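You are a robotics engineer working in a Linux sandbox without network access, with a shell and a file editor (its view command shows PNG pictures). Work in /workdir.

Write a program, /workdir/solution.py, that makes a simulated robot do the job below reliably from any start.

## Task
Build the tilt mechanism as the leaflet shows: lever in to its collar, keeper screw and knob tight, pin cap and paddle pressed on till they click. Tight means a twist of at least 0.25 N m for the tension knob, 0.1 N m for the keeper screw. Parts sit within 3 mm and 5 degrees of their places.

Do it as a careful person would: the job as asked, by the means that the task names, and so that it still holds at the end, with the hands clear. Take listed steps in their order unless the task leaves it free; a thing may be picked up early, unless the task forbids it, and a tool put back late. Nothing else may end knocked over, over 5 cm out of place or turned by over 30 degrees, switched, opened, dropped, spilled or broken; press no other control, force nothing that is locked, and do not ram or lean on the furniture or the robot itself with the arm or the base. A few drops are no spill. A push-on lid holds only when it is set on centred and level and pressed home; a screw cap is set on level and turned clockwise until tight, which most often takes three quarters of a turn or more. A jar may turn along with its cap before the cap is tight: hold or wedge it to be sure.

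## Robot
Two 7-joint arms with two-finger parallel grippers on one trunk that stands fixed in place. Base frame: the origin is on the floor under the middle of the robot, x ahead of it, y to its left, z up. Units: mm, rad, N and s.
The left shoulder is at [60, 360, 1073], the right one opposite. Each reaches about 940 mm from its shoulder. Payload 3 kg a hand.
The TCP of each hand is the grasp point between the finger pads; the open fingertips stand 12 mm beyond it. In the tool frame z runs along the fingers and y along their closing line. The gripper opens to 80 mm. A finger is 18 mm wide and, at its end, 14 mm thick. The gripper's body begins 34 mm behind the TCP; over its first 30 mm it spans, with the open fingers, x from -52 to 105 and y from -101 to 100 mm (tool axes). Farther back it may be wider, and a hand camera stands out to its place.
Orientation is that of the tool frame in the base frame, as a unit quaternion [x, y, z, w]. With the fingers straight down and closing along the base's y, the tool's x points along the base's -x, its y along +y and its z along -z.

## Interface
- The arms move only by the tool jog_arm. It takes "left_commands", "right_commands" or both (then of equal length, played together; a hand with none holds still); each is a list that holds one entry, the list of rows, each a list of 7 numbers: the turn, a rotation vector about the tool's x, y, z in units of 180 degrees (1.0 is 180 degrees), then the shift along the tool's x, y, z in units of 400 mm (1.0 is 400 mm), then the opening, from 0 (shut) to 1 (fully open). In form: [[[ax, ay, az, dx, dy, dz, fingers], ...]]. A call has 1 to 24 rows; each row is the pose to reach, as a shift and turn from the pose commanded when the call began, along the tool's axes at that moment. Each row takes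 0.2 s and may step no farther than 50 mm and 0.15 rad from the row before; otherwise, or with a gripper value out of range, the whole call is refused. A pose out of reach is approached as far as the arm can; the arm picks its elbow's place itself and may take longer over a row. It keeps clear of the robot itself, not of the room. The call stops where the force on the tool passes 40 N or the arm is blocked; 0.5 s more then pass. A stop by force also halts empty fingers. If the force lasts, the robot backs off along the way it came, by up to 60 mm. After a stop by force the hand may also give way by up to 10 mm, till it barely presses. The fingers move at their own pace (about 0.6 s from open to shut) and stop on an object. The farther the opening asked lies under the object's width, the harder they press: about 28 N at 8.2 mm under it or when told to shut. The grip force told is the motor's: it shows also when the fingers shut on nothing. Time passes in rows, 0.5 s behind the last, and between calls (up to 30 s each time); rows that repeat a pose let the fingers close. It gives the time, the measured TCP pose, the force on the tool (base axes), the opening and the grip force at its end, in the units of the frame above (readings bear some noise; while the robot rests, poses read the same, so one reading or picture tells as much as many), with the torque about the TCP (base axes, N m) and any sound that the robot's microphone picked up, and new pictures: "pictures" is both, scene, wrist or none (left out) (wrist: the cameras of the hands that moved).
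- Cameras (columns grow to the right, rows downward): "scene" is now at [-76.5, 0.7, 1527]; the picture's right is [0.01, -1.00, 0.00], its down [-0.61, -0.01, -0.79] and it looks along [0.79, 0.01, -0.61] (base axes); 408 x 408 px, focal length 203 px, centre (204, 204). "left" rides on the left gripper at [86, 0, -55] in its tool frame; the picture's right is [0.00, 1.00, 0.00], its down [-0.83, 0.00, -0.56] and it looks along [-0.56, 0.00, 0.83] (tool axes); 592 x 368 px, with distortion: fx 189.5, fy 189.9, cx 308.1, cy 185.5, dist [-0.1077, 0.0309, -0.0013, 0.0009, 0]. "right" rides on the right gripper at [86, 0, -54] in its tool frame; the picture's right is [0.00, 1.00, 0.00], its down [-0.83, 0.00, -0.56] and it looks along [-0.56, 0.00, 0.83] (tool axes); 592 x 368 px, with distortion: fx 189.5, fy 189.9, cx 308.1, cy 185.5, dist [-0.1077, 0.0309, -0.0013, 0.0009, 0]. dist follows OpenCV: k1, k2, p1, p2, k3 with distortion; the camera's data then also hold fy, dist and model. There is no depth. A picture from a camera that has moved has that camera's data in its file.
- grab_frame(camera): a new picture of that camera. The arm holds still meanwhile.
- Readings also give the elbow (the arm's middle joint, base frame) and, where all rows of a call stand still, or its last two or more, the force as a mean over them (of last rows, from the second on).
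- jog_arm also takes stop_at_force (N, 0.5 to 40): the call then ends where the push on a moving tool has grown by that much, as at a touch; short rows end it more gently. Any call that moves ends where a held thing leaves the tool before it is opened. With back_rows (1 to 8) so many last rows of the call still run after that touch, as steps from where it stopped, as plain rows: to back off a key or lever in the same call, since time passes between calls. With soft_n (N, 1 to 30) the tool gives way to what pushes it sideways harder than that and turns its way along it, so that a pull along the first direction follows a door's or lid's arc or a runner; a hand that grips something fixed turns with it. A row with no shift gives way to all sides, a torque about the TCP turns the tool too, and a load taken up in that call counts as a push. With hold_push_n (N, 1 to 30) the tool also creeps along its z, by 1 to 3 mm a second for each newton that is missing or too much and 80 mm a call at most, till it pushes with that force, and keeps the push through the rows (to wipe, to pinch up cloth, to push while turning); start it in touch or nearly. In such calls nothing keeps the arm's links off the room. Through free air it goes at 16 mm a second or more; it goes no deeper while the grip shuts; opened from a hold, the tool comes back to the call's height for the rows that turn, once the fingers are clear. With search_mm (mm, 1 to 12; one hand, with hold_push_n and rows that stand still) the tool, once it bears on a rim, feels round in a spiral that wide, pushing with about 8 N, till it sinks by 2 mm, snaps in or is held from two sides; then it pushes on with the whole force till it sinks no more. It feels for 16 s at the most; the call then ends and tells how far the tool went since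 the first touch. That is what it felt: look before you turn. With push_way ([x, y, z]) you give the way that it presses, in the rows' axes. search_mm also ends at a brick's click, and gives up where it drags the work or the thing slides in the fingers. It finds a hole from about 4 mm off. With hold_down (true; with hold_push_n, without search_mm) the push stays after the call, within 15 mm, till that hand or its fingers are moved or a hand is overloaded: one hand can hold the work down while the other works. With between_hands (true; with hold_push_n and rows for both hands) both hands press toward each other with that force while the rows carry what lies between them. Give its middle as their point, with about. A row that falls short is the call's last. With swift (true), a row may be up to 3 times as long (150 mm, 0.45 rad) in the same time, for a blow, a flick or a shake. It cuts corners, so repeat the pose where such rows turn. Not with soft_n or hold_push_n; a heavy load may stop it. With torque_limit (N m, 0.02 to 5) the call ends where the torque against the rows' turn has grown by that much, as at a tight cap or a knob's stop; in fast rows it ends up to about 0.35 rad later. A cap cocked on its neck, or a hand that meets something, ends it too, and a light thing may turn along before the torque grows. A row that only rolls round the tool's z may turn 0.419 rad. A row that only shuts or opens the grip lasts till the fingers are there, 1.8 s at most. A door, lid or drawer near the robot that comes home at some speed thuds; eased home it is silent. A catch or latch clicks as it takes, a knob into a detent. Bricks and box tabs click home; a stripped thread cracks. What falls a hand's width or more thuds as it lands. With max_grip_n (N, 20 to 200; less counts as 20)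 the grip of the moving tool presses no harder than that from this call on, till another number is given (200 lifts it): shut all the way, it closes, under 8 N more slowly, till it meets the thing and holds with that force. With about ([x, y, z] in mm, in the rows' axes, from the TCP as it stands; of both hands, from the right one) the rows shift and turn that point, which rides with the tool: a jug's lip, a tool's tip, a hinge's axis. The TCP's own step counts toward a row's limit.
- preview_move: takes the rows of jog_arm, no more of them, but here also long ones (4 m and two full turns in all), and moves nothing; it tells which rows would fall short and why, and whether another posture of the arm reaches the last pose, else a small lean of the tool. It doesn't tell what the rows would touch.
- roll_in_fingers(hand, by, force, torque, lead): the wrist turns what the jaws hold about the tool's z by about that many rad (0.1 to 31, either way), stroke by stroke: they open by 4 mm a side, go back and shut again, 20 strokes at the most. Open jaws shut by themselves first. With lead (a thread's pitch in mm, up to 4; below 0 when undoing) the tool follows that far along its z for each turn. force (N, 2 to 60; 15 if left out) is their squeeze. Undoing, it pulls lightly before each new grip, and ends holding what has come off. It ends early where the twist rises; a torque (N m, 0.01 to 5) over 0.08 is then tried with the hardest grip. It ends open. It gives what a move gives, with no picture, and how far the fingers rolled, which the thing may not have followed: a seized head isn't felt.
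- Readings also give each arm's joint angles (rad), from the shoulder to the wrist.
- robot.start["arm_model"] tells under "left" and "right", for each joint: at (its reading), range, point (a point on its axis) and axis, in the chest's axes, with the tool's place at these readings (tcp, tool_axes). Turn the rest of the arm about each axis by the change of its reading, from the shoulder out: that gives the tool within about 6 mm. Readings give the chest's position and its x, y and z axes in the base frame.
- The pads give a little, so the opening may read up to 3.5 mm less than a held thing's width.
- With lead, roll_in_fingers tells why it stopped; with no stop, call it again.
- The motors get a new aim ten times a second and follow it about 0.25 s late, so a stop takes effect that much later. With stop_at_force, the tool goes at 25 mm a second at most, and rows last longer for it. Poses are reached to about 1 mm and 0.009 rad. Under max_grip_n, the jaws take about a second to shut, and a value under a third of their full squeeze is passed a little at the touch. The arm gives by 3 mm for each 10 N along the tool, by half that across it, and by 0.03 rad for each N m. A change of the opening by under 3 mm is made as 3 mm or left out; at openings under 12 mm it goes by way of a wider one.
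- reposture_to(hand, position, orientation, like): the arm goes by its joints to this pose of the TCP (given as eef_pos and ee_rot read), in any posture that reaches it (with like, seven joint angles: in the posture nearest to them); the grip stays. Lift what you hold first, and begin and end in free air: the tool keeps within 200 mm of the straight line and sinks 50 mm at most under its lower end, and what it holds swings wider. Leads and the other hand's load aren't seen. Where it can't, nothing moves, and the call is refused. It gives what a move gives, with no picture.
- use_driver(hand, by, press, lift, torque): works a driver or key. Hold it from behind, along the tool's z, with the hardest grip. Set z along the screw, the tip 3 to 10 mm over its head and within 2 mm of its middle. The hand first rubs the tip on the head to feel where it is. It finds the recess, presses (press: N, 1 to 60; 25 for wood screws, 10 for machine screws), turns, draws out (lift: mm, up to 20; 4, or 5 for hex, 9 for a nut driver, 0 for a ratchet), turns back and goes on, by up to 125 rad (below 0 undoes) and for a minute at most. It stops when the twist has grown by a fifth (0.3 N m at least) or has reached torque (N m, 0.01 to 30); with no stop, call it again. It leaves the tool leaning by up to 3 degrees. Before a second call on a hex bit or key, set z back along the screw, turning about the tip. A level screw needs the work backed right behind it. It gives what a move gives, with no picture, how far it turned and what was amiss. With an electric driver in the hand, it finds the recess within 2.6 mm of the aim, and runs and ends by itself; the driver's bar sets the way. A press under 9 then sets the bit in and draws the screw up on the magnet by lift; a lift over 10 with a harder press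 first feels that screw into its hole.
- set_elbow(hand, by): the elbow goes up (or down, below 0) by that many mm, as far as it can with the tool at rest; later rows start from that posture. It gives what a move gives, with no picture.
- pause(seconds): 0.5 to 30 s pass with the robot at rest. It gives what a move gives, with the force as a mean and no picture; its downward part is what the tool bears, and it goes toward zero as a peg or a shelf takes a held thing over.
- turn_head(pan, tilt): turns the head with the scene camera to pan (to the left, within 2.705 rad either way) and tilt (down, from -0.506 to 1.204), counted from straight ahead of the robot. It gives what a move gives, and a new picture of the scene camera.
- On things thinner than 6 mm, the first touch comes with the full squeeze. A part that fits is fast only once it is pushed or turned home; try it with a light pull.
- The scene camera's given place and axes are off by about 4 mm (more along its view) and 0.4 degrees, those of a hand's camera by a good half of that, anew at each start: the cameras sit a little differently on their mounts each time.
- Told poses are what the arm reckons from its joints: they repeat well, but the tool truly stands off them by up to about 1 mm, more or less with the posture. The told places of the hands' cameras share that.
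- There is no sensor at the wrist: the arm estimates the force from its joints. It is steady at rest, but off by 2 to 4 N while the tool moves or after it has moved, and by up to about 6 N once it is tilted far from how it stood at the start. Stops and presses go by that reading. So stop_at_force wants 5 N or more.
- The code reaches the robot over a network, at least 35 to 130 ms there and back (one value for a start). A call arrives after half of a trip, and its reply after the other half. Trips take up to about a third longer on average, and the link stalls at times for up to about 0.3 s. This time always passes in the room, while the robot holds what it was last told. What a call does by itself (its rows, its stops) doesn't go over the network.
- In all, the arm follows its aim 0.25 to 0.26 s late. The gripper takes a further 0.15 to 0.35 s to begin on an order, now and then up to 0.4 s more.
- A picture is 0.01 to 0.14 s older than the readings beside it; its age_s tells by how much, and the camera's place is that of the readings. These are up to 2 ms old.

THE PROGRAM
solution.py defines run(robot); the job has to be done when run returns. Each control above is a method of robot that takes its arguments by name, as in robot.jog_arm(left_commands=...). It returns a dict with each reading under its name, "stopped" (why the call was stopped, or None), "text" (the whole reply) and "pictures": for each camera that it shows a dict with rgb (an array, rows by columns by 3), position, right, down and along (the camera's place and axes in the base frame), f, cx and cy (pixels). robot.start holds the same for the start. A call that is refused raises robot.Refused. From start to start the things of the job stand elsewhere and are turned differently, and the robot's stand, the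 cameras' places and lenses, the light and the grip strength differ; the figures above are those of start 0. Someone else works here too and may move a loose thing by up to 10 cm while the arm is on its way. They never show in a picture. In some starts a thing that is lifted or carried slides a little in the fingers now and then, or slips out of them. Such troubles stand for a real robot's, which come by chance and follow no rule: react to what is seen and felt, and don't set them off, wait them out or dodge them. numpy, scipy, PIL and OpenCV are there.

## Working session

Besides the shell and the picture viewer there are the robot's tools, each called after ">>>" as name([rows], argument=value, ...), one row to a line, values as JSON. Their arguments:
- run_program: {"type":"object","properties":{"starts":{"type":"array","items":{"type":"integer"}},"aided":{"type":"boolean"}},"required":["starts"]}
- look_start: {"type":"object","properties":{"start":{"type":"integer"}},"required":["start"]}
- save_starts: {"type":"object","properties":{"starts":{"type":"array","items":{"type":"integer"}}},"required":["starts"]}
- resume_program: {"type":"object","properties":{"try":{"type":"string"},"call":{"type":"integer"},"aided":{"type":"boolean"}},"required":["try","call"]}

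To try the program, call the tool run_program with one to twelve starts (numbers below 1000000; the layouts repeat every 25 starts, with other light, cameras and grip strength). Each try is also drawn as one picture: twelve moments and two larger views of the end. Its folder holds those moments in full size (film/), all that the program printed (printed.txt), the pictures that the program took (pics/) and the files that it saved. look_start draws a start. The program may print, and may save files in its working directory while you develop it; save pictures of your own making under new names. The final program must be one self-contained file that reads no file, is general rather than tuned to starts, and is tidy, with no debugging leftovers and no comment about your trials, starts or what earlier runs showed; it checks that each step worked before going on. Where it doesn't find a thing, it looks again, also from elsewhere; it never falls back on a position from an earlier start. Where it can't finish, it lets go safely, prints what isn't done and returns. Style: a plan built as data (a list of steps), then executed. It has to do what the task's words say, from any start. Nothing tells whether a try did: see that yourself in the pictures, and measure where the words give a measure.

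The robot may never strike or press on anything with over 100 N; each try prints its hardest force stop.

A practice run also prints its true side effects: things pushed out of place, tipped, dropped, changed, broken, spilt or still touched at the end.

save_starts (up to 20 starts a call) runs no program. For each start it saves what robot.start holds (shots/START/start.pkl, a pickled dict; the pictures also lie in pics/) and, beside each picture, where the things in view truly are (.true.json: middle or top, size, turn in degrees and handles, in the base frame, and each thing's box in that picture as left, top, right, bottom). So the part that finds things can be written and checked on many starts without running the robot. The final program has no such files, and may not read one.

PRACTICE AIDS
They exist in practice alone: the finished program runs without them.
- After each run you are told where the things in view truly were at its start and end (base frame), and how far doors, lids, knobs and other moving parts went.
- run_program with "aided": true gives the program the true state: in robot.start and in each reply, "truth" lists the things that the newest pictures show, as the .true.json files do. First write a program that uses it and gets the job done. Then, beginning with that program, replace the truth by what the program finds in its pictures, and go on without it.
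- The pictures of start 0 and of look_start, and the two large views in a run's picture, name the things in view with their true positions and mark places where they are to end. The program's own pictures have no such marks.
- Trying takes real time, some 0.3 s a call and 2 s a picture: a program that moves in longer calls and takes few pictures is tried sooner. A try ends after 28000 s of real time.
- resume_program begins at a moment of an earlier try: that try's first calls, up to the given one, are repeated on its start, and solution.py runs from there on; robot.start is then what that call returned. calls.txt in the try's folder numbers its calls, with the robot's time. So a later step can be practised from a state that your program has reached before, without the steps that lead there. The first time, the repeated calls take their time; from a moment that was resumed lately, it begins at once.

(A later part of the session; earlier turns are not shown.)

```bash
cd /workdir; cat src/d_hand.py src/e_bench.py
```

```text
# ---------------------------------------------------------------- arms

class Arm:
    """The kinematics of one arm, for many postures at once."""

    def __init__(self, model, chest):
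        self.at, self.limits = np.array(model["at"]), np.array(model["range"])
        self.limits[3, 0] = max(self.limits[3, 0], 0.5)
        self.axes, self.points = unit(model["axis"]) @ chest[:3, :3].T, apply(chest, model["point"])
        self.tool = chest @ rigid(np.transpose(model["tool_axes"]), model["tcp"])
        self.cross = np.array([np.cross(np.eye(3), axis) for axis in self.axes])

    def forward(self, joints):
        """The tool's poses, and the joints' axes and points."""
        n = len(joints)
        rotation, origin = np.tile(np.eye(3), (n, 1, 1)), np.zeros((n, 3))
        axes, points = np.zeros((n, 7, 3)), np.zeros((n, 7, 3))
        for j, k in enumerate(self.cross):
            t = (joints[:, j] - self.at[j])[:, None, None]
            axes[:, j], points[:, j] = rotation @ self.axes[j], rotation @ self.points[j] + origin
            rotation = rotation @ (np.eye(3) + np.sin(t) * k + (1 - np.cos(t)) * (k @ k))
            origin = points[:, j] - rotation @ self.points[j]
        poses = np.tile(np.eye(4), (n, 1, 1))
        poses[:, :3, :3], poses[:, :3, 3] = rotation, origin
        return poses @ self.tool, axes, points

    def solve(self, goals, seeds, rounds=30):
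        """Joint angles for the goals, found from the seeds, and whether each goal is reached."""
        joints = np.array(np.broadcast_to(seeds, (len(goals), 7)), float)
        low, high = self.limits[:, 0] + 0.04, self.limits[:, 1] - 0.04
        for _ in range(rounds):
            poses, axes, points = self.forward(joints)
            error = np.c_[(goals[:, :3, 3] - poses[:, :3, 3]) / 300,
                          np.radians(rotvec(goals[:, :3, :3] @ poses[:, :3, :3].transpose(0, 2, 1)))]
            if norm(error).max() < 1e-3:
                break
            jacobian = np.concatenate([np.cross(axes, poses[:, None, :3, 3] - points) / 300, axes], 2).transpose(0, 2, 1)
            ease = np.tile([1, 1, 0.35, 1, 1, 1, 1], (len(goals), 1))
            for _ in range(2):
                eased = (jacobian * ease[:, None]).transpose(0, 2, 1)
                step = (eased @ np.linalg.solve(jacobian @ eased + 1e-3 * np.eye(6), error[..., None]))[..., 0]
                ease = ease * ~(((joints <= low) & (step < 0)) | ((joints >= high) & (step > 0)))
            step *= np.minimum(1, 0.4 / np.maximum(np.abs(step).max(1), 1e-9))[:, None]
            joints = np.clip(joints + step, low, high)
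        return joints, norm(error) < 4e-3

    def links(self, joints):
        """Points along the forearm and the wrist of each posture; the arm is about 60 mm thick around them."""
        points = self.forward(joints)[2]
        return np.stack([points[:, 3] + share * (points[:, 4] - points[:, 3]) for share in np.linspace(0.2, 1, 7)], 1)

    def awkward(self, joints):
        room = np.minimum(joints - self.limits[:, 0], self.limits[:, 1] - joints)
        cost = (np.maximum(1 - room / 0.45, 0) ** 2).sum(1) * 4 + np.maximum(np.abs(joints[:, 2]) - 0.3, 0) * 2
        return cost + 0.1 * np.abs(joints[:, 6]) + 0.2 * np.abs(joints[:, 4]) + 0.4 * np.maximum(1.4 - joints[:, 3], 0)

    def strain(self, goals):
        """For each goal how awkward its easiest posture is (infinite if there is none), and that posture."""
        goals = np.array(goals)
        seeds = [(0.2, 0.4, 0.1, 1.6, 0, 1.1, roll) for roll in (0.4, -2.2)]
        joints, reached = self.solve(np.concatenate([goals] * len(seeds)), np.repeat(seeds, len(goals), 0))
        cost = np.where(reached, self.awkward(joints), np.inf).reshape(len(seeds), -1)
        return cost.min(0), joints.reshape(len(seeds), -1, 7)[cost.argmin(0), np.arange(len(goals))]


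class Hand:
    """One arm's gripper and camera, and the plain motions."""

    shapes = {}

    def __init__(self, robot, name):
        self.robot, self.name, self.side = robot, name, 1 if name == "left" else -1
        chest = rigid(np.transpose(robot.start["chest axes"]), robot.start["chest position"])
        self.arm = Arm(robot.start["arm_model"][name], chest)
        self.mount, self.wood = np.zeros(6), np.array([185.0, 157, 117])
        self.other = None
        self.held = self.move = self.grip = None  # the part in the fingers, the move planned for it, and the grip as measured
        self.sounds, self.barred = [], []  # barred: poses that the hand failed to get to
        self.read(robot.start)
        self.aim, self.asked = self.pose, min(self.opening, 80)  # what the robot was last told
        self.doubt = np.zeros(2)  # the variance of the aim's place and turn, in units of that of one reading
        self.lens = inv(self.pose) @ camera_pose(robot.start["pictures"][name])

    def read(self, reply):
        self.pose = rigid(Rotation.from_quat(reply[self.name + "_ee_rot"]).as_matrix(), reply[self.name + "_eef_pos"])
        self.opening, self.joints = reply[self.name + "_opening"], np.array(reply[self.name + "_joint angles"])
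        self.force, self.moment = np.array(reply[self.name + "_force"]), np.array(reply[self.name + "_moment"])

    def call(self, control, **arguments):
        try:
            reply = getattr(self.robot, control)(**arguments)
        except self.robot.Refused as refusal:
            raise Trouble(f"the robot refused a call: {refusal}") from refusal
        self.read(reply)
        self.other.read(reply)
        self.sounds += [line for line in reply["text"].splitlines() if line.startswith("heard")]
        return reply

    def work(self, control, **arguments):
        """Calls one of the controls that move the hand by themselves."""
        reply = self.call(control, hand=self.name, **arguments)
        self.aim, self.doubt = self.pose, np.ones(2)
        return reply

    def shape(self, opening=None):
        key = int(round(self.opening if opening is None else opening))
        if key not in self.shapes:
            self.shapes[key] = gripper_shape(key)
            self.shapes[key].front = copy.copy(self.shapes[key])
            self.shapes[key].front.solids = self.shapes[key].solids[:5]
        return self.shapes[key]

    def look(self):
        picture = self.robot.grab_frame(camera=self.name)["pictures"][self.name]
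        self.pose = camera_pose(picture) @ inv(self.lens)
        return Shot(picture, self)

    def rows(self, poses, openings=None, partner=None, **options):
        """Runs through the poses, one a row, till they are done or a call is stopped. partner: the other hand's."""
        jobs = [(self, poses, openings or [self.asked] * len(poses))]
        jobs += [(self.other, partner, [self.other.asked] * len(poses))] if partner else []
        for first in range(0, len(poses), 24):
            commands, last = {}, min(first + 24, len(poses)) - 1
            for hand, goals, widths in jobs:
                steps = [inv(hand.aim) @ goal for goal in goals[first:last + 1]]
                rows = [[*(rotvec(step) / 180), *(step[:3, 3] / 400), np.clip(width / 80, 0, 1)]
                        for step, width in zip(steps, widths[first:])]
                commands[hand.name + "_commands"] = [np.array(rows).tolist()]
            reply = self.call("jog_arm", **commands, **options)
            row = re.search(r"row (\d+)", reply["stopped"] or "")
            for hand, goals, widths in jobs:
                hand.asked = widths[last]
                hand.track([hand.aim, *goals[first:last + 1]][:int(row[1]) + 1 if row else None], reply["stopped"])
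            if reply["stopped"] or self.short_of(poses[last]):
                break
        return reply

    def track(self, poses, stopped):
        """Rows count from the commanded pose, which is not told: reckons it from the rows run and the readings."""
        a, b = poses[-2:]
        way, moved = b[:3, 3] - a[:3, 3], apart(poses[0], b)
        self.aim = blend(a, b, np.clip((self.pose - a)[:3, 3] @ way / (way @ way + 0.01), -3, 1)) if stopped else b
        self.doubt += (bool(stopped) + self.doubt[1] * (moved / 100) ** 2 + 0.02, 0.002)
        if self.short_of(self.aim) or norm(rotvec(inv(self.aim) @ self.pose)) > 1.5 + 3 * norm(self.moment):
            self.aim, self.doubt = self.pose, np.ones(2)
        elif moved > 2 and norm(self.force) < 4.5:
            gain = self.doubt / (self.doubt + 1)
            place = blend(self.aim, self.pose, gain[0])[:3, 3]
            self.aim, self.doubt = blend(self.aim, self.pose, gain[1]), self.doubt * (1 - gain)
            self.aim[:3, 3] = place

    def route(self, goals, step=40, degrees=7.5, start=None):
        """Rows along straight lines through the goals."""
        poses, last = [], self.aim if start is None else start
        for goal in goals:
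            n = max(norm(goal[:3, 3] - last[:3, 3]) / step, norm(rotvec(inv(last) @ goal)) / degrees) - 1e-6
            poses += [blend(last, goal, share) for share in np.linspace(0, 1, int(np.ceil(n)) + 1)[1:]]
            last = goal
        return poses

    def sweep(self, start, goal, joints):
        """Rows along a straight line, the wrist rolling the way that its joints allow; the last joints, or None."""
        leaning = swing(start[:3, 2], goal[:3, 2])
        lean, roll = rotvec(leaning), heading(inv(leaning @ start) @ goal)
        rolls = np.array([roll, roll - 360 * np.sign(roll)])

        def between(roll, share):
            pose = turn(lean, norm(lean) * share) @ start @ turn(Z, roll * share)
            pose[:3, 3] = start[:3, 3] + share * (goal[:3, 3] - start[:3, 3])
            return pose

        cost, misses = np.abs(rolls) / 360, np.zeros(2)
        for share in np.linspace(0, 1, 9):
            joints, reached = self.arm.solve(np.array([between(r, share) for r in rolls]), joints, 14)
            cost, misses = cost + self.arm.awkward(joints) * (1 if share == 1 else 0.3), misses + ~reached
        best = (cost + 20 * misses).argmin()
        n = int(max(norm(goal[:3, 3] - start[:3, 3]) / 30, (norm(lean) + abs(rolls[best])) / 8)) + 1
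        return [between(rolls[best], share) for share in np.linspace(0, 1, n + 1)[1:]], None if misses[best] else joints[best]

    def line(self, *goals, step=40, rest=0, **options):
        return self.rows(self.route(goals, step) + [goals[-1]] * rest or [goals[-1]], **options)

    def miss(self, goal):
        return apart(self.pose, goal)

    def short_of(self, goal):
        """Whether the tool is farther from the goal than the arm's give explains."""
        return self.miss(goal) > 5 + 0.5 * norm(self.force)

    def feel(self, *goals, force=6, step=2):
        """Goes slowly through the goals; tells whether a touch or a loss stopped it."""
        return bool(self.line(*goals, step=step, stop_at_force=force)["stopped"])

    def fingers(self, opening):
        if abs(min(opening, 80) - self.asked) > 0.5:
            self.rows([self.aim] * 3, [min(opening, 80)] * 3)

    def bears(self, grip):
        """Whether the opening is that of the grip."""
        return max(grip.width - grip.doubt - 4.5, 0.8) < self.opening < grip.width + 3


# ---------------------------------------------------------------- the bench: where things are, and the ways between them

class Bench:
    """What is known of the table, and motions that keep clear of it."""

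    def __init__(self, robot):
        self.hands = self.left, self.right = Hand(robot, "left"), Hand(robot, "right")
        self.left.other, self.right.other = self.right, self.left
        self.poses = {}  # the board and the loose things
        self.mounted = {}  # the parts on the plate, in its frame
        self.missing = {}  # where parts that are being looked for were last; the hands still keep clear of there
        self.watcher = None  # the hand that last measured the plate
        self.driver_home = None

    @property
    def board(self):
        return self.poses["board"]

    def hand_for(self, name):
        return getattr(self, PARTS[name].hand)

    def pose(self, name):
        for hand in self.hands:
            if hand.held == name:
                return hand.pose @ inv(hand.grip.pose)
        return self.poses["plate"] @ self.mounted[name] if name in self.mounted else self.poses[name]

    def middle(self, name):
        return apply(self.pose(name), SHAPES[name].middle)

    def seat(self, name):
        if name == "paddle":
            return self.pose("lever") @ inv(SEATS["lever"]) @ SEATS[name]
        return self.poses["plate"] @ SEATS[name]

    def things(self, *but):
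        names = [*self.poses, *self.mounted, *(hand.held for hand in self.hands if hand.held)]
        return [(SHAPES[name], self.pose(name)) for name in names if name not in but]

    def points(self, *but):
        ghosts = [(SHAPES[name], pose) for name, pose in self.missing.items()]
        return np.vstack([apply(pose, shape.cloud) for shape, pose in self.things(*but) + ghosts])

    def cloud(self, hand, *but):
        """Points on everything that the hand must not meet."""
        other = hand.other
        arm = other.arm.links(other.joints[None])[0][:, None] + 75 * unit(np.indices((3, 3, 3)).reshape(3, -1).T - 1)
        return np.vstack([self.points(hand.held, *but), apply(other.pose, other.shape().cloud), arm.reshape(-1, 3)])

    def headroom(self, shape, pose):
        corners = apply(pose, shape.corners)
        return (corners[:, 2] - floor(self.board, corners, 1.5)).min()

    def room(self, hand, tool, cloud):
        """The room around a hand and its load."""
        bodies = [(hand.shape(), tool)] + ([(SHAPES[hand.held], tool @ inv(hand.grip.pose))] if hand.held else [])
        return min(min(gap(*body, cloud), self.headroom(*body)) for body in bodies)

    def rate(self, hand, ways, opening, cloud, costs=0, tight=1.0):
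        """The index and the cost of the best of several ways, each a list of poses of the tool."""
        shape, best, least = hand.shape(min(opening, 80)), None, np.inf
        costs = np.zeros(len(ways)) + costs
        open_ways = [i for i, way in enumerate(ways) if all(self.headroom(shape, tool) > 0.3 for tool in way)]
        if not open_ways:
            return best, least
        strain, joints = hand.arm.strain([ways[i][end] for end in (0, -1) for i in open_ways])
        costs = costs[open_ways] + strain.reshape(2, -1).max(0)
        costs += [3 * sum(apart(tool, pose) < 10 for pose in hand.barred for tool in ways[i]) for i in open_ways]
        links = hand.arm.links(joints[:len(open_ways)])
        for k in np.argsort(costs):
            if costs[k] - 0.3 >= least:
                break
            over = links[k][links[k][:, 0] > 460]
            if (over[:, 2] < BOARD + 75).any() or norm(cloud[::3, None] - links[k][-3:]).min() < 75:
                continue
            gaps = []
            for tool in ways[open_ways[k]]:
                gaps.append(gap(shape, tool, cloud))
                if gaps[-1] < tight:
                    break
            cost = costs[k] + 4 / (min(gaps) + 1) - 0.01 * np.mean(gaps) if min(gaps) >= tight else np.inf
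            if cost < least:
                best, least = open_ways[k], cost
        return best, least

    def path(self, hand, start, goal, joints, cloud):
        """Rows that rise as far as is needed to pass over things, and the last joints; None if there is no way."""
        ends = [(pose[:3, 3], self.room(hand, pose, cloud) - 1.5) for pose in (start, goal)]
        wanted = lambda pose: min(20, *(room + 0.1 * norm(pose[:3, 3] - end) for end, room in ends))
        needed = lambda pose: min(6, *(room + 0.03 * norm(pose[:3, 3] - end) - 1 for end, room in ends))
        raised = lambda pose, z: shift(0, 0, max(z - pose[2, 3], 0)) @ pose
        least = min(start[2, 3], goal[2, 3])
        if not hand.held and norm(goal[:2, 3] - start[:2, 3]) > 60:
            least = max(least, OVERHEAD + 15)
        best, most = None, -np.inf
        for back, z in itertools.product((0, 60), least + np.arange(0, 330, 22)):
            away, near = start @ shift(0, 0, -back), goal @ shift(0, 0, -back)
            across, last = hand.sweep(raised(away, z), raised(near, z), joints)
            if last is None:
                continue
            poses = hand.route([away, raised(away, z)], 20, start=start) + across + hand.route([near, goal], 20, start=across[-1])
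            spare = np.inf
            for pose in poses:
                room = self.room(hand, pose, cloud)
                spare = min(spare, room - wanted(pose)) if room >= needed(pose) else -np.inf
                if spare <= most + 1:
                    break
            else:
                best, most = (poses, last), spare
            if most >= -1:
                break
        return best

    def follow(self, hand, poses, cloud):
        """Runs through rows: quickly in the open, and slowly and by feel where they near something."""
        low = lambda pose: apply(pose, hand.shape().corners)[:, 2].min() < OVERHEAD
        rooms = [self.room(hand, pose, cloud) for pose in [hand.aim, *poses]]
        close = [min(before, after) < 18 or (low(b) and b[2, 3] < a[2, 3] - 1)
                 for before, after, a, b in zip(rooms, rooms[1:], [hand.aim, *poses], poses)]
        for careful, run in itertools.groupby(zip(close, poses), key=lambda pair: pair[0]):
            rows = [pose for _, pose in run]
            reply = hand.rows(rows, **({"stop_at_force": min(11 + 0.7 * norm(hand.force), 26)} if careful else {}))
            if reply["stopped"] or hand.short_of(rows[-1]):
                hand.barred.append(poses[-1])
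                raise Trouble(f"the {hand.name} hand did not get through: {reply['stopped'] or 'out of reach'}")

    def journey(self, hand, goal, cloud):
        """The rows to the goal, if need be by way of a step aside or of an easy posture."""
        direct = self.path(hand, hand.aim, goal, hand.joints, cloud)
        if direct:
            return direct[0]
        easy = [shift(620, self.board[1, 3] + 260 * hand.side, 1000) @ turn(Z, roll) @ DOWN for roll in (0, 90, -90)]
        for via in [shift(step) @ hand.aim for step in (-100 * X, 100 * Z)] + easy:
            first = self.path(hand, hand.aim, via, hand.joints, cloud)
            second = first and self.path(hand, via, goal, first[1], cloud)
            if second:
                return first[0] + second[0]
        hand.barred.append(goal)
        raise Trouble(f"the {hand.name} hand has no free way")

    def travel(self, hand, goal, opening=None):
        """Goes to the goal and ends there with the given opening."""
        opening, cloud = hand.asked if opening is None else opening, self.cloud(hand)
        hand.fingers(min(hand.asked, opening))
        self.follow(hand, self.journey(hand, goal, cloud), cloud)
        hand.fingers(opening)

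    def park(self, hand):
        if not hand.held and hand.miss(parked(hand)) > 20:
            self.travel(hand, parked(hand))


OVERHEAD = BOARD + 86  # no loose thing reaches above this


def parked(hand):
    return shift(470, 420 * hand.side, 1040) @ DOWN


def gap(shape, pose, cloud):
    """The room between a shape and the cloud, up to 40 mm."""
    near = apply(inv(pose), cloud)
    near = near[((near > shape.corners.min(0) - 40) & (near < shape.corners.max(0) + 40)).all(1)]
    return min(shape.distance(near).min(), 40) if len(near) else 40
```

```bash
cd /workdir; cat src/f_sight.py src/g_moves.py
```

```text
# ---------------------------------------------------------------- looking

def view(bench, hand, points, distance, earlier=(), *unhidden):
    """A picture of the points from a free side on which little hides them, and on which no earlier one was taken."""
    bench.park(hand.other)
    target, points = (points.min(0) + points.max(0)) / 2, points[::len(points) // 40 + 1]
    blockers = [(shape, inv(pose)) for shape, pose in bench.things(*unhidden)]
    tools, costs = [], []
    for azimuth, tilt, farther in itertools.product(range(-120, 121, 20), (0, -11, -22, 12), (1, 1.35)):
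        tool = turn(Z, azimuth) @ turn(Y, tilt) @ DOWN
        camera = tool @ hand.lens
        eye = target - camera[:3, 2] * distance * farther
        hidden = np.any([shape.hides(apply(back, points), apply(back, eye), 0) for shape, back in blockers], 0)
        repeats = sum(ramp(angle(eye - target, shot.camera[:3, 3] - target), 35, 15) for shot in earlier)
        tools.append(shift(eye - camera[:3, 3]) @ tool)
        costs.append(8 * hidden.mean() + 5 * repeats + abs(tilt) / 30 + 3 * (farther - 1) + apart(tools[-1], hand.aim) / 200)
    best, _ = bench.rate(hand, [[tool] for tool in tools], 80, bench.cloud(hand), costs, 15)
    if best is None:
        raise Trouble(f"the {hand.name} hand has no place to look from")
    bench.travel(hand, tools[best], 80)
    return hand.look()


def views(bench, hand, name, pose, count, earlier=()):
    """Pictures of a part from several sides."""
    shots = list(earlier)
    for _ in range(count):
        shots.append(view(bench, hand, apply(pose, SHAPES[name].cloud), 125 + 0.45 * SHAPES[name].size.max(), shots, name))
    return shots


def looker(bench, name, point):
    """The hand to look at a point with: the part's own, unless the point lies well on the other side."""
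    hand = bench.hand_for(name)
    return hand if (point[1] - bench.board[1, 3]) * hand.side > -120 else hand.other


def levelled(bench, name, pose):
    """The pose set flat on the board or the table, if it is nearly so."""
    axis, middle = pose[:3, 2], apply(pose, SHAPES[name].middle)
    for slope, _ in PARTS[name].rests:
        level = unit(axis * (1, 1, 0) + 1e-6 * X) * np.cos(np.radians(slope)) + Z * np.sin(np.radians(slope))
        flat = about(pose, middle, swing(axis, level))
        for height in (BOARD, TABLE):
            if angle(axis, level) < 6 and abs(grounded(name, flat, height) - flat)[2, 3] < 2.5:
                return grounded(name, flat, height)
    return pose


def confirm(bench, name, pose):
    """Looks closely at where a loose part is thought to be, and notes its pose if it is there."""
    middle = apply(pose, SHAPES[name].middle)
    evidence = Evidence(views(bench, looker(bench, name, middle), name, pose, 2), bench.board, bench.things(name))
    fits = [evidence.examine(name, pose)]
    if fits[0].support < 0.4 or name == "screw":
        fits += evidence.search(name, middle, 20 + 0.6 * SHAPES[name].size.max())
    found = max(fits, key=lambda f: f.support)
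    if found.support > 0.21:
        bench.poses[name] = levelled(bench, name, found.pose)
        bench.missing.pop(name, None)
    return name in bench.poses


def locate(bench, name):
    """Makes sure where a loose part lies: looks where it was last seen, then around there, then all over the table."""
    if name in bench.poses:
        bench.missing[name] = bench.poses.pop(name)
    last = bench.missing.get(name)
    if last is not None and confirm(bench, name, last):
        return
    start = apply(bench.board, (0, 400 * bench.hand_for(name).side, 0)) if last is None else apply(last, SHAPES[name].middle)
    centres = sorted(apply(bench.board, list(itertools.product((-120, 70), range(-450, 451, 180), [0]))), key=lambda c: norm(c - start))
    patch = np.array(list(itertools.product((-60, 0, 60), (-60, 0, 60), [5])))
    for centre in [start * (1, 1, 0) + BOARD * Z] + centres:
        shots = []
        for _ in range(2):
            shots.append(view(bench, looker(bench, name, centre), centre + patch, 200, shots))
        fits = Evidence(shots, bench.board, bench.things()).search(name, centre, 120 + SHAPES[name].size.max() / 2)
        for found in distinct(name, fits)[:2]:
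            if found.support > 0.2 and confirm(bench, name, found.pose):
                return
    raise Trouble(f"the {name} is not to be found")


def distinct(name, fits):
    """The fits that are not at the place of a better one."""
    middles = [apply(found.pose, SHAPES[name].middle) for found in fits]
    return [found for i, found in enumerate(fits) if all(norm(middles[i] - other) > 20 for other in middles[:i])]


def fit_plate(bench, pose, shots, slack, reaches):
    """Fits the plate, with what is on it, near the pose."""
    blockers = bench.things("plate", *bench.mounted) + [(SHAPES[name], pose @ seat) for name, seat in bench.mounted.items()]
    found = fit(SHAPES["plate"], pose, shots, (slack, slack, 1, 0, 0, slack / 2), reaches, blockers, pose)
    found.pose = grounded("plate", found.pose, BOARD)
    return found


def sight_plate(bench, hand, shots=()):
    """Measures the plate anew; if it is not where it was, looks for it around there."""
    plate = bench.poses["plate"]
    shots = list(shots) or views(bench, hand, "plate", plate, 1)
    found = fit_plate(bench, plate, shots, 2, (4, 3, 2, 1.5))
    if found.support < 0.3:
        shots = views(bench, hand, "plate", plate, 2, shots)
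        evidence = Evidence(shots, bench.board, bench.things("plate", *bench.mounted))
        poses = [plate] + [found.pose for found in evidence.search("plate", plate[:3, 3], 260)]
        found = max((fit_plate(bench, pose, shots, 6, (8, 6, 4, 3, 2, 1.5)) for pose in poses), key=lambda f: f.support)
        if found.support < 0.22:
            raise Trouble("the plate is not to be found")
    bench.poses["plate"], bench.watcher = found.pose, hand


def check_load(bench, hand, shot):
    """Measures how the part lies in the fingers."""
    name = hand.held
    slack = (1, 0.3, 1.5, 0.3, 0.3, 0.1) if name == "screwdriver" else (1, 0.1, 0.5, 0.2, 3 if name == "screw" else 0.4, 0.2)
    found = fit(SHAPES[name], bench.pose(name), [shot], slack, (6, 4, 3, 2, 1.5) if name == "screwdriver" else (4, 3, 2, 1.5),
                bench.things(name), hand.pose)
    hand.grip = replace(hand.grip, pose=inv(found.pose) @ hand.pose)


def check_seat(bench, hand, name):
    """Looks whether a part is where it was put on the plate, and returns its pose there; if not, it counts as loose."""
    shots = []
    for _ in range(3):
        shots = views(bench, hand, name, bench.pose(name), 1, shots)
        sight_plate(bench, hand, shots)
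        put = bench.pose(name)
        found = fit(SHAPES[name], put, shots, (2, 2, 2, 2, 2, 2), (5, 4, 3, 2, 1.5), bench.things(name))
        off = norm(apply(found.pose, SHAPES[name].middle) - bench.middle(name))
        if found.support > 0.15 and off < 3.5 and angle(found.pose[:3, 2], put[:3, 2]) < 9:
            return inv(bench.poses["plate"]) @ found.pose
    del bench.mounted[name]
    bench.poses[name] = found.pose
    raise Trouble(f"the {name} is not in its seat")


def survey(bench):
    """Looks over the table with both hands, and finds the board and the parts."""
    shots = []
    for hand, places in ((bench.left, ((630, 170), (740, 200), (750, 440), (630, 460))),
                         (bench.right, ((630, -70), (740, -100), (750, -340), (630, -360)))):
        hand.fingers(80)
        own = [hand.look()]
        for x, y in places:
            hand.line(shift(x, y, 925) @ turn(Y, 12 * (x > 700)) @ DOWN)
            own.append(hand.look())
        hand.line(parked(hand))
        find_pads(hand, own[:3])
        calibrate(hand, own)
        shots += own
    board = find_board(shots)
    if board.support < 0.15:
        raise Trouble("the parts board is not to be found")
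    bench.poses = {"board": board.pose, "surroundings": board.pose}
    ground = apply(board.pose, list(itertools.product(range(-160, 161, 10), range(-430, 431, 10), [0])))
    for hand in bench.hands:
        colours = [shot.sample(shot.smooth, shot.project(ground[shot.sees(ground)])) for shot in shots if shot.hand is hand]
        hand.wood = np.median(np.vstack(colours), 0)
    for least, name in itertools.product((0.33, 0.15), PARTS):
        if name not in bench.poses:
            found = Evidence(shots, bench.board, bench.things()).search(name, bench.board[:3, 3], 999)[0]
            if found.support > least:
                bench.poses[name] = levelled(bench, name, found.pose)


def calibrate_cameras(bench):
    for hand in bench.hands[::-1]:
        shots = views(bench, hand, "plate", bench.poses["plate"], 4)
        sight_plate(bench, hand, shots)
        bench.poses["plate"] = grounded("plate", calibrate(hand, shots, bench.poses["plate"]), BOARD)


# ---------------------------------------------------------------- choosing grips, picking up and setting down

@dataclass
class Place:
    """Where a part is taken or let go."""
    pose: np.ndarray
    shifts: np.ndarray  # from that pose to where the part comes from, in the base frame
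    play: float  # how much wider than the part the fingers stand
    rated: dict = field(default_factory=dict)


@dataclass
class Move:
    cost: float
    hand: Hand
    name: str
    grip: Grip
    source: np.ndarray  # the part's pose, turned as the grip wants it
    target: Place


def on_floor(pose):
    return Place(pose, np.outer((0, 20, 50), Z), 12)


def in_seat(bench, name):
    seat, way = bench.seat(name), np.array(PARTS[name].way, float)
    return Place(seat, np.linspace(way[-1], way[0], 3) @ seat[:3, :3].T, 8)


def slid(tool, step):
    """The tool moved by as much of the step as lets the open fingers slide past what is between them."""
    return shift(step - tool[:3, 1] * (tool[:3, 1] @ step)) @ tool


def access(bench, hand, name, grip, place, cloud):
    """The cost of having a part in the grip at the place, and its pose there with the best of its turns."""
    if (hand, grip) not in place.rated:
        poses = [place.pose @ spin for spin in PARTS[name].turns]
        ways = [[slid(pose @ grip.pose, step) for step in place.shifts] for pose in poses]
        ways = [[way[0], way[0] @ shift(0, 0, -40), *way[1:]] for way in ways]
        best, cost = bench.rate(hand, ways, grip.width + place.play, cloud)
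        place.rated[hand, grip] = cost, None if best is None else poses[best]
    return place.rated[hand, grip]


def transfer(bench, hands, name, source, target, rough, gone=()):
    """The cheapest move of a part from one place to another if the things named in gone were away, or None."""
    loose = bench.points(name, "plate", "board", *bench.mounted, *gone)
    if min(gap(SHAPES[name], shift(step) @ target.pose, loose) for step in target.shifts) < 2 and source.pose is not target.pose:
        return None
    cloud, best = bench.points(name, *gone), None
    for grip, hand in itertools.product(sorted(PARTS[name].grips, key=lambda g: g.cost), hands):
        if (best and best.cost < grip.cost + 1.5) or (grip.rough and not rough):
            continue
        cost = grip.cost
        for place in sorted((source, target), key=lambda p: -len(p.rated)):
            cost += access(bench, hand, name, grip, place, cloud)[0] if cost < np.inf else 0
        if cost < (best.cost if best else np.inf):
            best = Move(cost, hand, name, grip, source.rated[hand, grip][1], target)
    return best


def free_places(bench, name):
    """Poses in which a part can stand free and away from the work; roomy, near ones on its hand's side come first."""
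    shape, rest = SHAPES[name], resting(name, *PARTS[name].rests[0])
    spots = apply(bench.board, list(itertools.product(range(-150, 61, 10), range(-550, 551, 10), [0])))
    spots[:, 2] = floor(bench.board, spots)
    cloud, radius = bench.points(name), np.ptp(apply(rest, shape.corners), axis=0)[:2].min() / 2
    room = np.minimum(cKDTree(cloud[:, :2]).query(spots[:, :2])[0], np.abs(beyond(bench.board, spots)) + 15) - radius
    across = np.maximum(-bench.hand_for(name).side * spots[:, 1] + spots[:, 0] - 760, 0)
    merit = np.minimum(room, 70) - 0.08 * norm(spots - bench.middle(name)) - 0.5 * across
    merit[(room < 24) | (norm(spots - (bench.board @ WORK)[:3, 3]) < 190 + radius)] = -np.inf
    for _ in range(6):
        if merit.max() == -np.inf:
            return
        spot = spots[merit.argmax()]
        merit[norm(spots - spot) < 60] = -np.inf
        for yaw in range(0, 360, 30):
            pose = shift(spot) @ turn(Z, yaw) @ rest
            if gap(shape, pose, cloud) > 15 and np.ptp(floor(bench.board, apply(pose, shape.corners), -4)) == 0:
                yield yaw, pose


def stopover(bench, name, onward=None, gone=()):
    """A move of a part to a free place, from which its own hand gets it to the onward place; or None."""
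    part, own, source = PARTS[name], bench.hand_for(name), on_floor(bench.poses[name])
    cloud, moves = bench.points(name, *gone), []
    for place, hands, rough in [(source, bench.hands, True)] + [(onward, [own], False)] * bool(onward):
        if all(access(bench, hand, name, grip, place, cloud)[0] == np.inf
               for hand in hands for grip in part.grips if rough or not grip.rough):
            return None
    for tip, (yaw, pose) in itertools.product((0, 32, 45), free_places(bench, name)):
        if (moves and tip) or len(moves) > 5 or (yaw and not tip and part.spin < 180 and part.rests[0] == UPRIGHT):
            continue
        tipped = about(pose, apply(pose, SHAPES[name].middle), turn(pose[:3, 1], tip))
        target = on_floor(grounded(name, tipped, lowest(name, pose) + 0.22 * tip))
        move = transfer(bench, [own, own.other], name, source, target, True, gone)
        second = move and transfer(bench, [own], name, on_floor(pose), onward or on_floor(pose), False, gone)
        if second:
            moves.append(replace(move, cost=move.cost + second.cost))
    return min(moves, key=lambda move: move.cost, default=None)


def pick(bench, move):
    """Looks once more from right above, takes the part and lifts it."""
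    hand, name, grip = move.hand, move.name, move.grip
    bench.park(hand.other)
    bench.travel(hand, slid(move.source @ grip.pose, 50 * Z), grip.width + 12)
    shot, blockers = hand.look(), bench.things(name)
    found = fit(SHAPES[name], move.source, [shot], (2, 2, 0.1, 0.1, 0.1, 2), blockers=blockers)
    if Evidence([shot], bench.board, blockers).weigh(name, found).support < 0.1:
        raise Trouble(f"the {name} is no longer where it was")
    bench.poses[name], tool = found.pose, found.pose @ grip.pose
    hand.feel(slid(tool, 40 * Z), slid(tool, 8 * Z), step=5)
    hand.feel(tool)
    arrived = norm(hand.pose[:3, 3] - tool[:3, 3]) < 2.5
    if arrived:
        hand.fingers(PARTS[name].squeeze)
    if not (arrived and hand.bears(grip)):
        hand.barred.append(tool)
        hand.fingers(grip.width + 12)
        hand.feel(slid(hand.aim, 50 * Z), force=12, step=5)
        raise Trouble(f"the {hand.name} hand did not get hold of the {name}")
    x, _, z = (inv(tool) @ hand.pose)[:3, 3]
    hand.held, hand.move, hand.grip = name, replace(move, source=found.pose), replace(grip, pose=grip.pose @ shift(x, 0, z))
    del bench.poses[name]
    hand.line(shift(0, 0, 25) @ hand.aim, step=6)
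    if not hand.bears(grip):
        raise Trouble(f"the {name} did not stay in the {hand.name} hand")


def approach(bench, hand, place):
    """Carries the load to where its way into the place begins; returns the turn that it has there."""
    cost, pose = access(bench, hand, hand.held, hand.move.grip, replace(place, rated={}), bench.cloud(hand))
    if cost == np.inf:
        raise Trouble(f"there is no room to place the {hand.held}")
    bench.travel(hand, shift(place.shifts[-1]) @ pose @ hand.grip.pose)
    return inv(place.pose) @ pose


def let_go(hand):
    hand.fingers(hand.grip.width + 8)
    hand.held = hand.grip = None
    hand.feel(hand.aim @ shift(0, 0, -45), force=12, step=5)


def set_down(bench, hand, place):
    name = hand.held
    spin = approach(bench, hand, replace(place, shifts=place.shifts[:2]))
    check_load(bench, hand, hand.look())
    hand.feel(shift(0, 0, -4) @ place.pose @ spin @ hand.grip.pose, force=10 if name == "plate" else 5)
    bench.poses[name] = levelled(bench, name, grounded(name, bench.pose(name), lowest(name, place.pose)))
    let_go(hand)


def movable(bench, *but):
    return [name for name in ("stop", "housing", "cap", "spring", "sleeve", "knob", "keeper", "screw", "paddle")
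            if name in bench.poses and name not in but]


def next_move(bench, name, target, hands, gone=()):
    """The move that takes a part to the target, else one that brings it to a better place first; or None."""
    pose = bench.poses[name]
    direct = target and transfer(bench, hands, name, on_floor(pose), replace(target, rated={}), False, gone)
    leans = PARTS[name].rests[0] == UPRIGHT and 6 < angle(pose[:3, 2], Z) < 45
    if direct and not leans:
        return direct
    return stopover(bench, name, target and replace(target, rated={}), gone) or direct


def fetch(bench, name, target=None, hands=(), waiting=()):
    """Takes a part in a grip that suits the target or, without one, some free place; returns the move.

    Where no grip does, the part or its neighbours are moved first.
    """
    for _ in range(6):
        locate(bench, name)
        move = next_move(bench, name, target, hands)
        if move:
            pick(bench, move)
            if not target or move.target.pose is target.pose:
                return move
            set_down(bench, move.hand, move.target)
            continue
        ends = [bench.middle(name)] + ([target.pose[:3, 3]] if target else [])
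        others = sorted(movable(bench, name, *waiting), key=lambda other: norm(bench.middle(other) - ends).min())[:4]
        blocker = next((other for i, other in enumerate(others) if next_move(bench, name, target, hands, others[:i + 1])), None)
        if not blocker:
            break
        set_aside(bench, blocker, (name, *waiting))
    raise Trouble(f"there is no way to take the {name}")


def set_aside(bench, name, waiting=()):
    move = fetch(bench, name, waiting=waiting)
    set_down(bench, move.hand, move.target)
```

```bash
cd /workdir; cat src/h_steps.py
```

```text
# ---------------------------------------------------------------- the steps

DRIVER = "screwdriver"
KNOB_LEAD = 1.5
NUDGES = [np.zeros(3)] * 2 + [apply(turn(Z, degrees), (size, 0, 0)) for size, degrees in
                              ((1, 0), (1, 180), (1, 90), (1, 270), (2, 45), (2, 225), (2, 135), (2, 315))]
# The screwdriver's pose as it passes from hand to hand, and the left hand's grips from behind.
# The two hands close crosswise, so that each one's pads true up what the other's leave free.
MEETING = frame((0, 4, 3), (620, -130, 920))
FROM_BEHIND = grips(180, 33, (0,), (90, 270))
# Where the left hand holds against the push of the right one.
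BACKINGS = {"cap": SEATS["pin"] @ shift(0, 0, 91.5), "paddle": frame(Y, (LEVER_HOLE[0], 33, 36))}


def clear_ground(bench, poses):
    """Moves aside what stands where the plate is to come."""
    for name in movable(bench):
        if min(gap(SHAPES["plate"], pose, apply(bench.pose(name), SHAPES[name].cloud)) for pose in poses) < 9:
            set_aside(bench, name)


def hold_board(bench, hand):
    """Presses the board down with the shut fingers; the push lasts till the hand is moved."""
    spots = apply(bench.board, list(itertools.product((-150, -110, -70, -30), hand.side * np.arange(260, 440, 35), [17])))
    ways = [[shift(spot + up * Z) @ turn(Z, roll) @ DOWN for up in (0, 70)] for spot in spots for roll in (0, 45, -45, 90, -90)]
    best, _ = bench.rate(hand, ways, 0, bench.cloud(hand), tight=6)
    if best is None:
        raise Trouble("there is no room to hold the board")
    bench.travel(hand, ways[best][1], 0)
    hand.feel(shift(0, 0, -8) @ ways[best][0], step=3)
    hand.rows([hand.aim] * 6, hold_push_n=20, hold_down=True)


def draw_plate(bench):
    """Hooks the shut fingers behind the nearer cheek and draws the plate toward the robot."""
    plate = bench.poses["plate"]
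    toward = -np.sign(plate[0, 1]) * plate[:3, 1]
    pull = toward * np.clip(plate[0, 3] - 790, 30, 90)
    clear_ground(bench, [shift(share * pull) @ plate for share in (0.5, 1)])
    hooks = [shift(10 * toward) @ plate @ shift(-5, 0, 52) @ turn(Z, 90 * np.sign(plate[0, 1])) @ turn(Y, pitch) @ DOWN
             for pitch in (-15, -22, -29)]
    rated = [(*bench.rate(hand, [[hook, shift(0, 0, 40) @ hook] for hook in hooks], 0, bench.points()), hand) for hand in bench.hands]
    best, _, hand = min(rated, key=lambda r: r[1])
    if best is None:
        raise Trouble("the plate is out of reach")
    bench.park(hand)
    hold_board(bench, hand.other)
    bench.travel(hand, shift(0, 0, 40) @ hooks[best], 0)
    if not hand.feel(hooks[best], step=4):
        hand.feel(shift(pull + 10 * toward + 14 * Z) @ hooks[best], force=36, step=5)
    hand.feel(shift(-6 * toward) @ hand.aim, shift(0, 0, 40) @ hand.aim, force=15, step=5)
    hand.other.line(shift(0, 0, 30) @ hand.other.aim, step=6)


def bring_plate(bench):
    work = bench.board @ WORK
    clear_ground(bench, [work])
    if "plate" not in bench.poses:
        locate(bench, "plate")
    if apart(bench.poses["plate"], work) > 6:
        if not transfer(bench, bench.hands, "plate", on_floor(bench.poses["plate"]), on_floor(work), False, movable(bench)):
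            draw_plate(bench)
            withdraw(bench)
            survey(bench)  # the board may have slid along
        hand = fetch(bench, "plate", on_floor(work), bench.hands).hand
        set_down(bench, hand, on_floor(work))
    sight_plate(bench, bench.left)
    if apart(bench.poses["plate"], work) > 10:
        raise Trouble("the plate is not at the place for the work")


def bring(bench, name):
    """Fetches a part and holds it before its seat; returns the turn that it has there."""
    hand = bench.hand_for(name)
    if bench.watcher is not hand:
        sight_plate(bench, hand)
    fetch(bench, name, in_seat(bench, name), [hand])
    return approach(bench, hand, in_seat(bench, name))


def take_aim(bench, hand):
    """Measures the load and, where enough of it shows, the plate in one picture."""
    shot = hand.look()
    shot.blockers.append((hand.other.shape(), hand.other.pose))
    if hand.held != DRIVER:
        check_load(bench, hand, shot)
    found = fit_plate(bench, bench.poses["plate"], [shot], 1.5, (4, 3, 2, 1.5))
    if found.support > 0.3 and found.count > 100:
        bench.poses["plate"] = found.pose


def insert(bench, hand, spin):
    """Slides the load into its seat by feel; where it bears on something, tries a little to the sides."""
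    name, part = hand.held, PARTS[hand.held]
    take_aim(bench, hand)
    seat, way = bench.seat(name), np.array(part.way, float)
    at = lambda point: seat @ shift(point) @ spin @ hand.grip.pose
    hand.feel(at(way[0]))
    depth = way[0, 2]
    for count, nudge in enumerate(NUDGES):
        ahead = [(*way[np.abs(way[:, 2] - depth).argmin(), :2], depth), *way[way[:, 2] < depth], way[-1] - 3 * Z]
        hand.feel(*(at(point + nudge) for point in ahead), force=9 if count else 6)
        if not hand.bears(hand.grip):
            raise Trouble(f"the {name} has left the fingers")
        depth = (inv(seat) @ bench.pose(name))[2, 3]
        if depth - way[-1, 2] <= part.home:
            bench.mounted[name] = inv(bench.poses["plate"]) @ seat @ shift(way[-1])
            return
        hand.line(shift(3 * seat[:3, 2]) @ hand.aim, step=3)
        depth += 3
    hand.feel(shift((way[0, 2] - depth) * seat[:3, 2]) @ hand.aim, force=20, step=4)
    raise Trouble(f"the {name} does not go in")


def mount(bench, name):
    hand = bench.hand_for(name)
    if name not in bench.mounted:
        insert(bench, hand, bring(bench, name))
        let_go(hand)
    check_seat(bench, hand, name)


def touch(bench, hand, spot):
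    """Sets the shut fingertips against a spot whose z points out of it; returns the force read before the touch."""
    pitches = [(pitch, spin) for pitch in (-28, -40, -55, 40, 55) for spin in range(0, 360, 15)]
    tips = [turn(Z, spin) @ turn(Y, pitch) @ DOWN @ shift(9.2 * np.sign(pitch), 0, -12.4) for pitch, spin in pitches]
    ways = [[spot @ shift(0, 0, out) @ tip for out in (4, 10, 20)] for tip in tips]
    best, _ = bench.rate(hand, ways, 0, bench.cloud(hand), [abs(pitch) / 15 for pitch, _ in pitches], 0)
    if best is None:
        raise Trouble(f"the {hand.name} hand has no room to press")
    bench.travel(hand, ways[best][-1], 0)
    hand.feel(ways[best][0], step=4)
    idle = hand.force
    if not hand.feel(spot @ shift(0, 0, -8) @ tips[best], force=5, step=1):
        raise Trouble(f"the {hand.name} hand felt nothing to press on")
    return idle


def clicked(bench):
    return any("snap" in sound or "click" in sound for hand in bench.hands for sound in hand.sounds)


def squeeze(bench, idles):
    """Presses with both hands across the plate, equally hard and harder step by step, till it clicks; then eases off."""
    left, right = bench.hands
    ways, starts = [-hand.side * bench.poses["plate"][:3, 1] for hand in bench.hands], [hand.aim for hand in bench.hands]
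    for force in (8, 14, 20, 25, 29, 33, 36, 42, 50):
        goals = [shift(way * np.clip((force + (hand.force - idle) @ way) / 2.4, 0, 6)) @ hand.aim
                 for hand, way, idle in zip(bench.hands, ways, idles)]
        reply = left.rows([blend(left.aim, goals[0], 0.5), goals[0]], partner=[blend(right.aim, goals[1], 0.5), goals[1]])
        if clicked(bench) or reply["stopped"]:
            break
    eased = [[blend(hand.aim, shift(-12 * way) @ start, share) for share in np.linspace(0, 1, 9)[1:]]
             for hand, way, start in zip(bench.hands, ways, starts)]
    left.rows(eased[0], partner=eased[1])


def press_on(bench, name):
    """The right hand pushes a part on till it clicks, while the left one holds against it."""
    left, right = bench.hands
    if name == "paddle" and name not in bench.mounted:
        bench.mounted["lever"] = check_seat(bench, right, "lever")
    spin = None if name in bench.mounted else bring(bench, name)
    if spin is not None:
        left.sounds, right.sounds = [], []
    if not clicked(bench):
        idle = touch(bench, left, bench.poses["plate"] @ BACKINGS[name])
        if spin is not None:
            insert(bench, right, spin)
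            let_go(right)
        if not clicked(bench):
            squeeze(bench, (idle, touch(bench, right, bench.pose(name) @ shift(0, 0, SHAPES[name].size[2] + 2))))
        left.feel(shift(15 * bench.poses["plate"][:3, 1]) @ left.aim, force=15, step=5)
    check_seat(bench, right, name)
    if not clicked(bench):
        raise Trouble(f"the {name} has not clicked")


def screw_on_knob(bench):
    """Sets the knob on the stud and turns it till it is down and tight."""
    hand = bench.left
    if "knob" in bench.mounted:
        grip, place = PARTS["knob"].grips[0], on_floor(bench.pose("knob"))
        cost, pose = access(bench, hand, "knob", grip, place, bench.cloud(hand, "knob"))
        if cost == np.inf:
            raise Trouble("there is no room to turn the knob")
        bench.travel(hand, shift(0, 0, 50) @ pose @ grip.pose, grip.width + 12)
        hand.feel(pose @ grip.pose, step=4)
    else:
        insert(bench, hand, bring(bench, "knob"))
        grip, hand.held, hand.grip = hand.grip, None, None
    to_go, tight = (bench.mounted["knob"] - SEATS["knob"])[2, 3], False
    for _ in range(8):
        reply = hand.work("roll_in_fingers", by=20, force=30, torque=0.4, lead=KNOB_LEAD)
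        to_go, tight = to_go - reply["fingers rolled"] * KNOB_LEAD / (2 * np.pi), "twist" in (reply["stopped"] or "")
        if reply["stopped"] or to_go < -5:
            break
    if tight and to_go > 3.5:  # it has jammed on the way down
        hand.work("roll_in_fingers", by=-3, force=30, torque=1, lead=-KNOB_LEAD)
    bench.mounted["knob"] = SEATS["knob"] @ shift(0, 0, 0 if tight and to_go < 3.5 else np.clip(to_go, 5, 10))
    hand.asked = 0
    hand.fingers(grip.width + 10)
    hand.feel(shift(0, 0, 45) @ hand.aim, force=12, step=5)
    if not (tight and to_go < 3.5):
        raise Trouble("the knob is not down and tight")
    check_seat(bench, hand, "knob")


def hand_over(bench, giver, choices):
    """Passes the screwdriver to the other hand, which takes it in one of the given grips."""
    taker = giver.other
    bench.park(taker)
    bench.travel(giver, MEETING @ giver.grip.pose)
    shots = [giver.look()]
    check_load(bench, giver, shots[0])
    ways = [[bench.pose(DRIVER) @ grip.pose @ shift(0, 0, -out) for out in (0, 25, 55)] for grip in choices]
    best, _ = bench.rate(taker, ways, 46, bench.cloud(taker), [grip.cost for grip in choices])
    if best is None:
        raise Trouble("there is no room to pass the screwdriver")
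    bench.travel(taker, ways[best][-1], 46)
    shots.append(taker.look())
    shots[1].blockers.append((giver.shape(), giver.pose))
    pose = fit(SHAPES[DRIVER], bench.pose(DRIVER), shots, (1.5, 1.5, 1.5, 1, 1, 1)).pose
    if not taker.feel(pose @ choices[best].pose, force=8, step=5):
        taker.fingers(0)
    if not taker.bears(choices[best]):
        taker.fingers(46)
        taker.feel(ways[best][-1], force=15, step=5)
        raise Trouble(f"the {taker.name} hand did not get hold of the screwdriver")
    taker.held, taker.move, taker.grip = DRIVER, replace(giver.move, grip=choices[best]), choices[best]
    giver.grip = replace(giver.grip, width=38)
    let_go(giver)
    giver.line(giver.aim @ shift(0, 0, -50), step=15)
    bench.park(giver)


def sight_tip(bench, hand):
    """Measures where the screwdriver's tip is: how far out by a touch on the bare board, and how far aside by sight."""
    spots = apply(bench.board, list(itertools.product(range(-110, 1, 10), range(100, 390, 10), [0])))
    spot = spots[cKDTree(bench.points(DRIVER)[:, :2]).query(spots[:, :2])[0].argmax()]
    approach(bench, hand, Place(shift(spot), np.outer((20, 25), Z), 0))
    touched, length = hand.feel(shift(0, 0, -70) @ hand.aim, force=5), hand.pose[2, 3] - BOARD
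    hand.line(shift(0, 0, 45) @ hand.aim, step=10)
    tip = find_tip(hand.look(), length) if touched else None
    if tip is None:
        raise Trouble("the tip of the screwdriver is not to be seen")
    hand.grip = replace(hand.grip, pose=shift(-hand.move.grip.pose[:3, 3]) @ hand.move.grip.pose @ swing(tip, Z) @ shift(-tip))


def pick_driver(bench):
    locate(bench, DRIVER)
    pose = bench.poses[DRIVER]
    if bench.driver_home is None:
        bench.driver_home = pose
    move = transfer(bench, [bench.right], DRIVER, on_floor(pose), on_floor(pose), False)
    if move:
        return pick(bench, move)
    fetch(bench, DRIVER, on_floor(bench.driver_home), [bench.right])


def take_driver(bench):
    """Ends with the screwdriver held from behind by the left hand."""
    if bench.left.held != DRIVER:
        if bench.right.held != DRIVER:
            pick_driver(bench)
        hand_over(bench, bench.right, FROM_BEHIND)
    sight_tip(bench, bench.left)


def drive_screw(bench):
    """Turns the keeper screw in till it is down and tight."""
    take_driver(bench)
    hand = bench.left
    head = lambda: bench.pose("screw") @ shift(0, 0, SHAPES["screw"].size[2])
    approach(bench, hand, Place(head(), np.outer((6, 25), Z), 0))
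    hand.line(about(hand.aim, bench.pose(DRIVER)[:3, 3], swing(hand.aim[:3, 2], -Z)))
    for height in (10, 5):
        take_aim(bench, hand)
        if hand.feel(shift((head() - bench.pose(DRIVER))[:3, 3] + height * Z) @ hand.aim, step=3):
            hand.line(shift(0, 0, 5) @ hand.aim, step=3)
    for _ in range(6):
        stopped = hand.work("use_driver", by=60, press=10, lift=4, torque=0.3)["stopped"]
        if stopped:
            break
    hand.feel(shift(0, 0, -10) @ hand.aim, force=5, step=1)
    proud = (inv(bench.seat("screw")) @ bench.pose(DRIVER))[2, 3] - SHAPES["screw"].size[2]
    hand.feel(shift(0, 0, 30) @ hand.aim, force=15, step=4)
    bench.mounted["screw"] = SEATS["screw"] @ shift(0, 0, np.clip(proud + 1, 0, 7.5))
    if "twist" not in (stopped or "") or abs(proud + 1) > 3:
        raise Trouble(f"the keeper screw is not down and tight ({stopped})")
    bench.mounted["screw"] = SEATS["screw"]


def return_driver(bench):
    home = bench.driver_home
    if bench.left.held == DRIVER:
        hand_over(bench, bench.left, PARTS[DRIVER].grips)
    if bench.right.held != DRIVER:
        pick_driver(bench)
    set_down(bench, bench.right, on_floor(home))
    locate(bench, DRIVER)
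    if apart(bench.poses[DRIVER] @ turn(Z, -heading(inv(home) @ bench.poses[DRIVER])), home) > 20:
        raise Trouble("the screwdriver is not back in its place")


def withdraw(bench):
    for hand in bench.hands:
        bench.park(hand)


# ---------------------------------------------------------------- the plan

PLAN = [
    ("find the parts", survey),
    ("bring the plate within reach of both hands", bring_plate),
    ("calibrate the hand cameras on the plate", calibrate_cameras),
    ("set the rubber stop on its peg", mount, "stop"),
    ("lower the housing between the cheeks", mount, "housing"),
    ("push the pivot pin through", mount, "pin"),
    ("press the pin cap on", press_on, "cap"),
    ("set the spring over the stud", mount, "spring"),
    ("set the sleeve over the spring", mount, "sleeve"),
    ("lay the washer on the spring", mount, "washer"),
    ("screw the tension knob on tight", screw_on_knob),
    ("push the lever in to its collar", mount, "lever"),
    ("set the keeper over the lever", mount, "keeper"),
    ("set the keeper screw in its hole", mount, "screw"),
    ("tighten the keeper screw", drive_screw),
    ("put the screwdriver back", return_driver),
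    ("press the paddle on", press_on, "paddle"),
    ("stand the gas lift in the socket", mount, "gas lift"),
    ("take the hands away", withdraw),
]
TRIES = 5


def recover(bench):
    """After a trouble: notes what the hands have lost, and sets down what they still hold, except the screwdriver."""
    bench.watcher = None
    for hand in bench.hands:
        name = hand.held
        if name and not hand.bears(hand.grip):
            bench.poses[name] = grounded(name, bench.pose(name), BOARD)
            hand.held = hand.grip = None
        elif name == "plate":
            set_down(bench, hand, on_floor(bench.board @ WORK))
        elif name and name != DRIVER:
            cloud, poses = bench.cloud(hand), itertools.chain([hand.move.source], (pose for _, pose in free_places(bench, name)))
            place = next((p for p in map(on_floor, poses) if access(bench, hand, name, hand.move.grip, p, cloud)[0] < np.inf), None)
            if place is None:
                raise Trouble(f"there is no place to set the {name} down")
            set_down(bench, hand, place)


def carry_out(bench, action, *arguments):
    """Does one step, recovering and trying again after a trouble; tells whether it is done."""
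    for attempt in range(TRIES):
        try:
            if attempt:
                recover(bench)
            action(bench, *arguments)
            return True
        except Trouble as trouble:
            print(f"  trouble: {trouble}")
    return False


def run(robot):
    bench = Bench(robot)
    for index, (title, *step) in enumerate(PLAN):
        print(title)
        if not carry_out(bench, *step):
            if "board" in bench.poses:
                carry_out(bench, recover)
                if any(hand.held == DRIVER for hand in bench.hands):
                    carry_out(bench, return_driver)
                carry_out(bench, withdraw)
            print("Not done: " + "; ".join(title for title, *_ in PLAN[index:]))
            return
    print("The tilt mechanism is built.")
```

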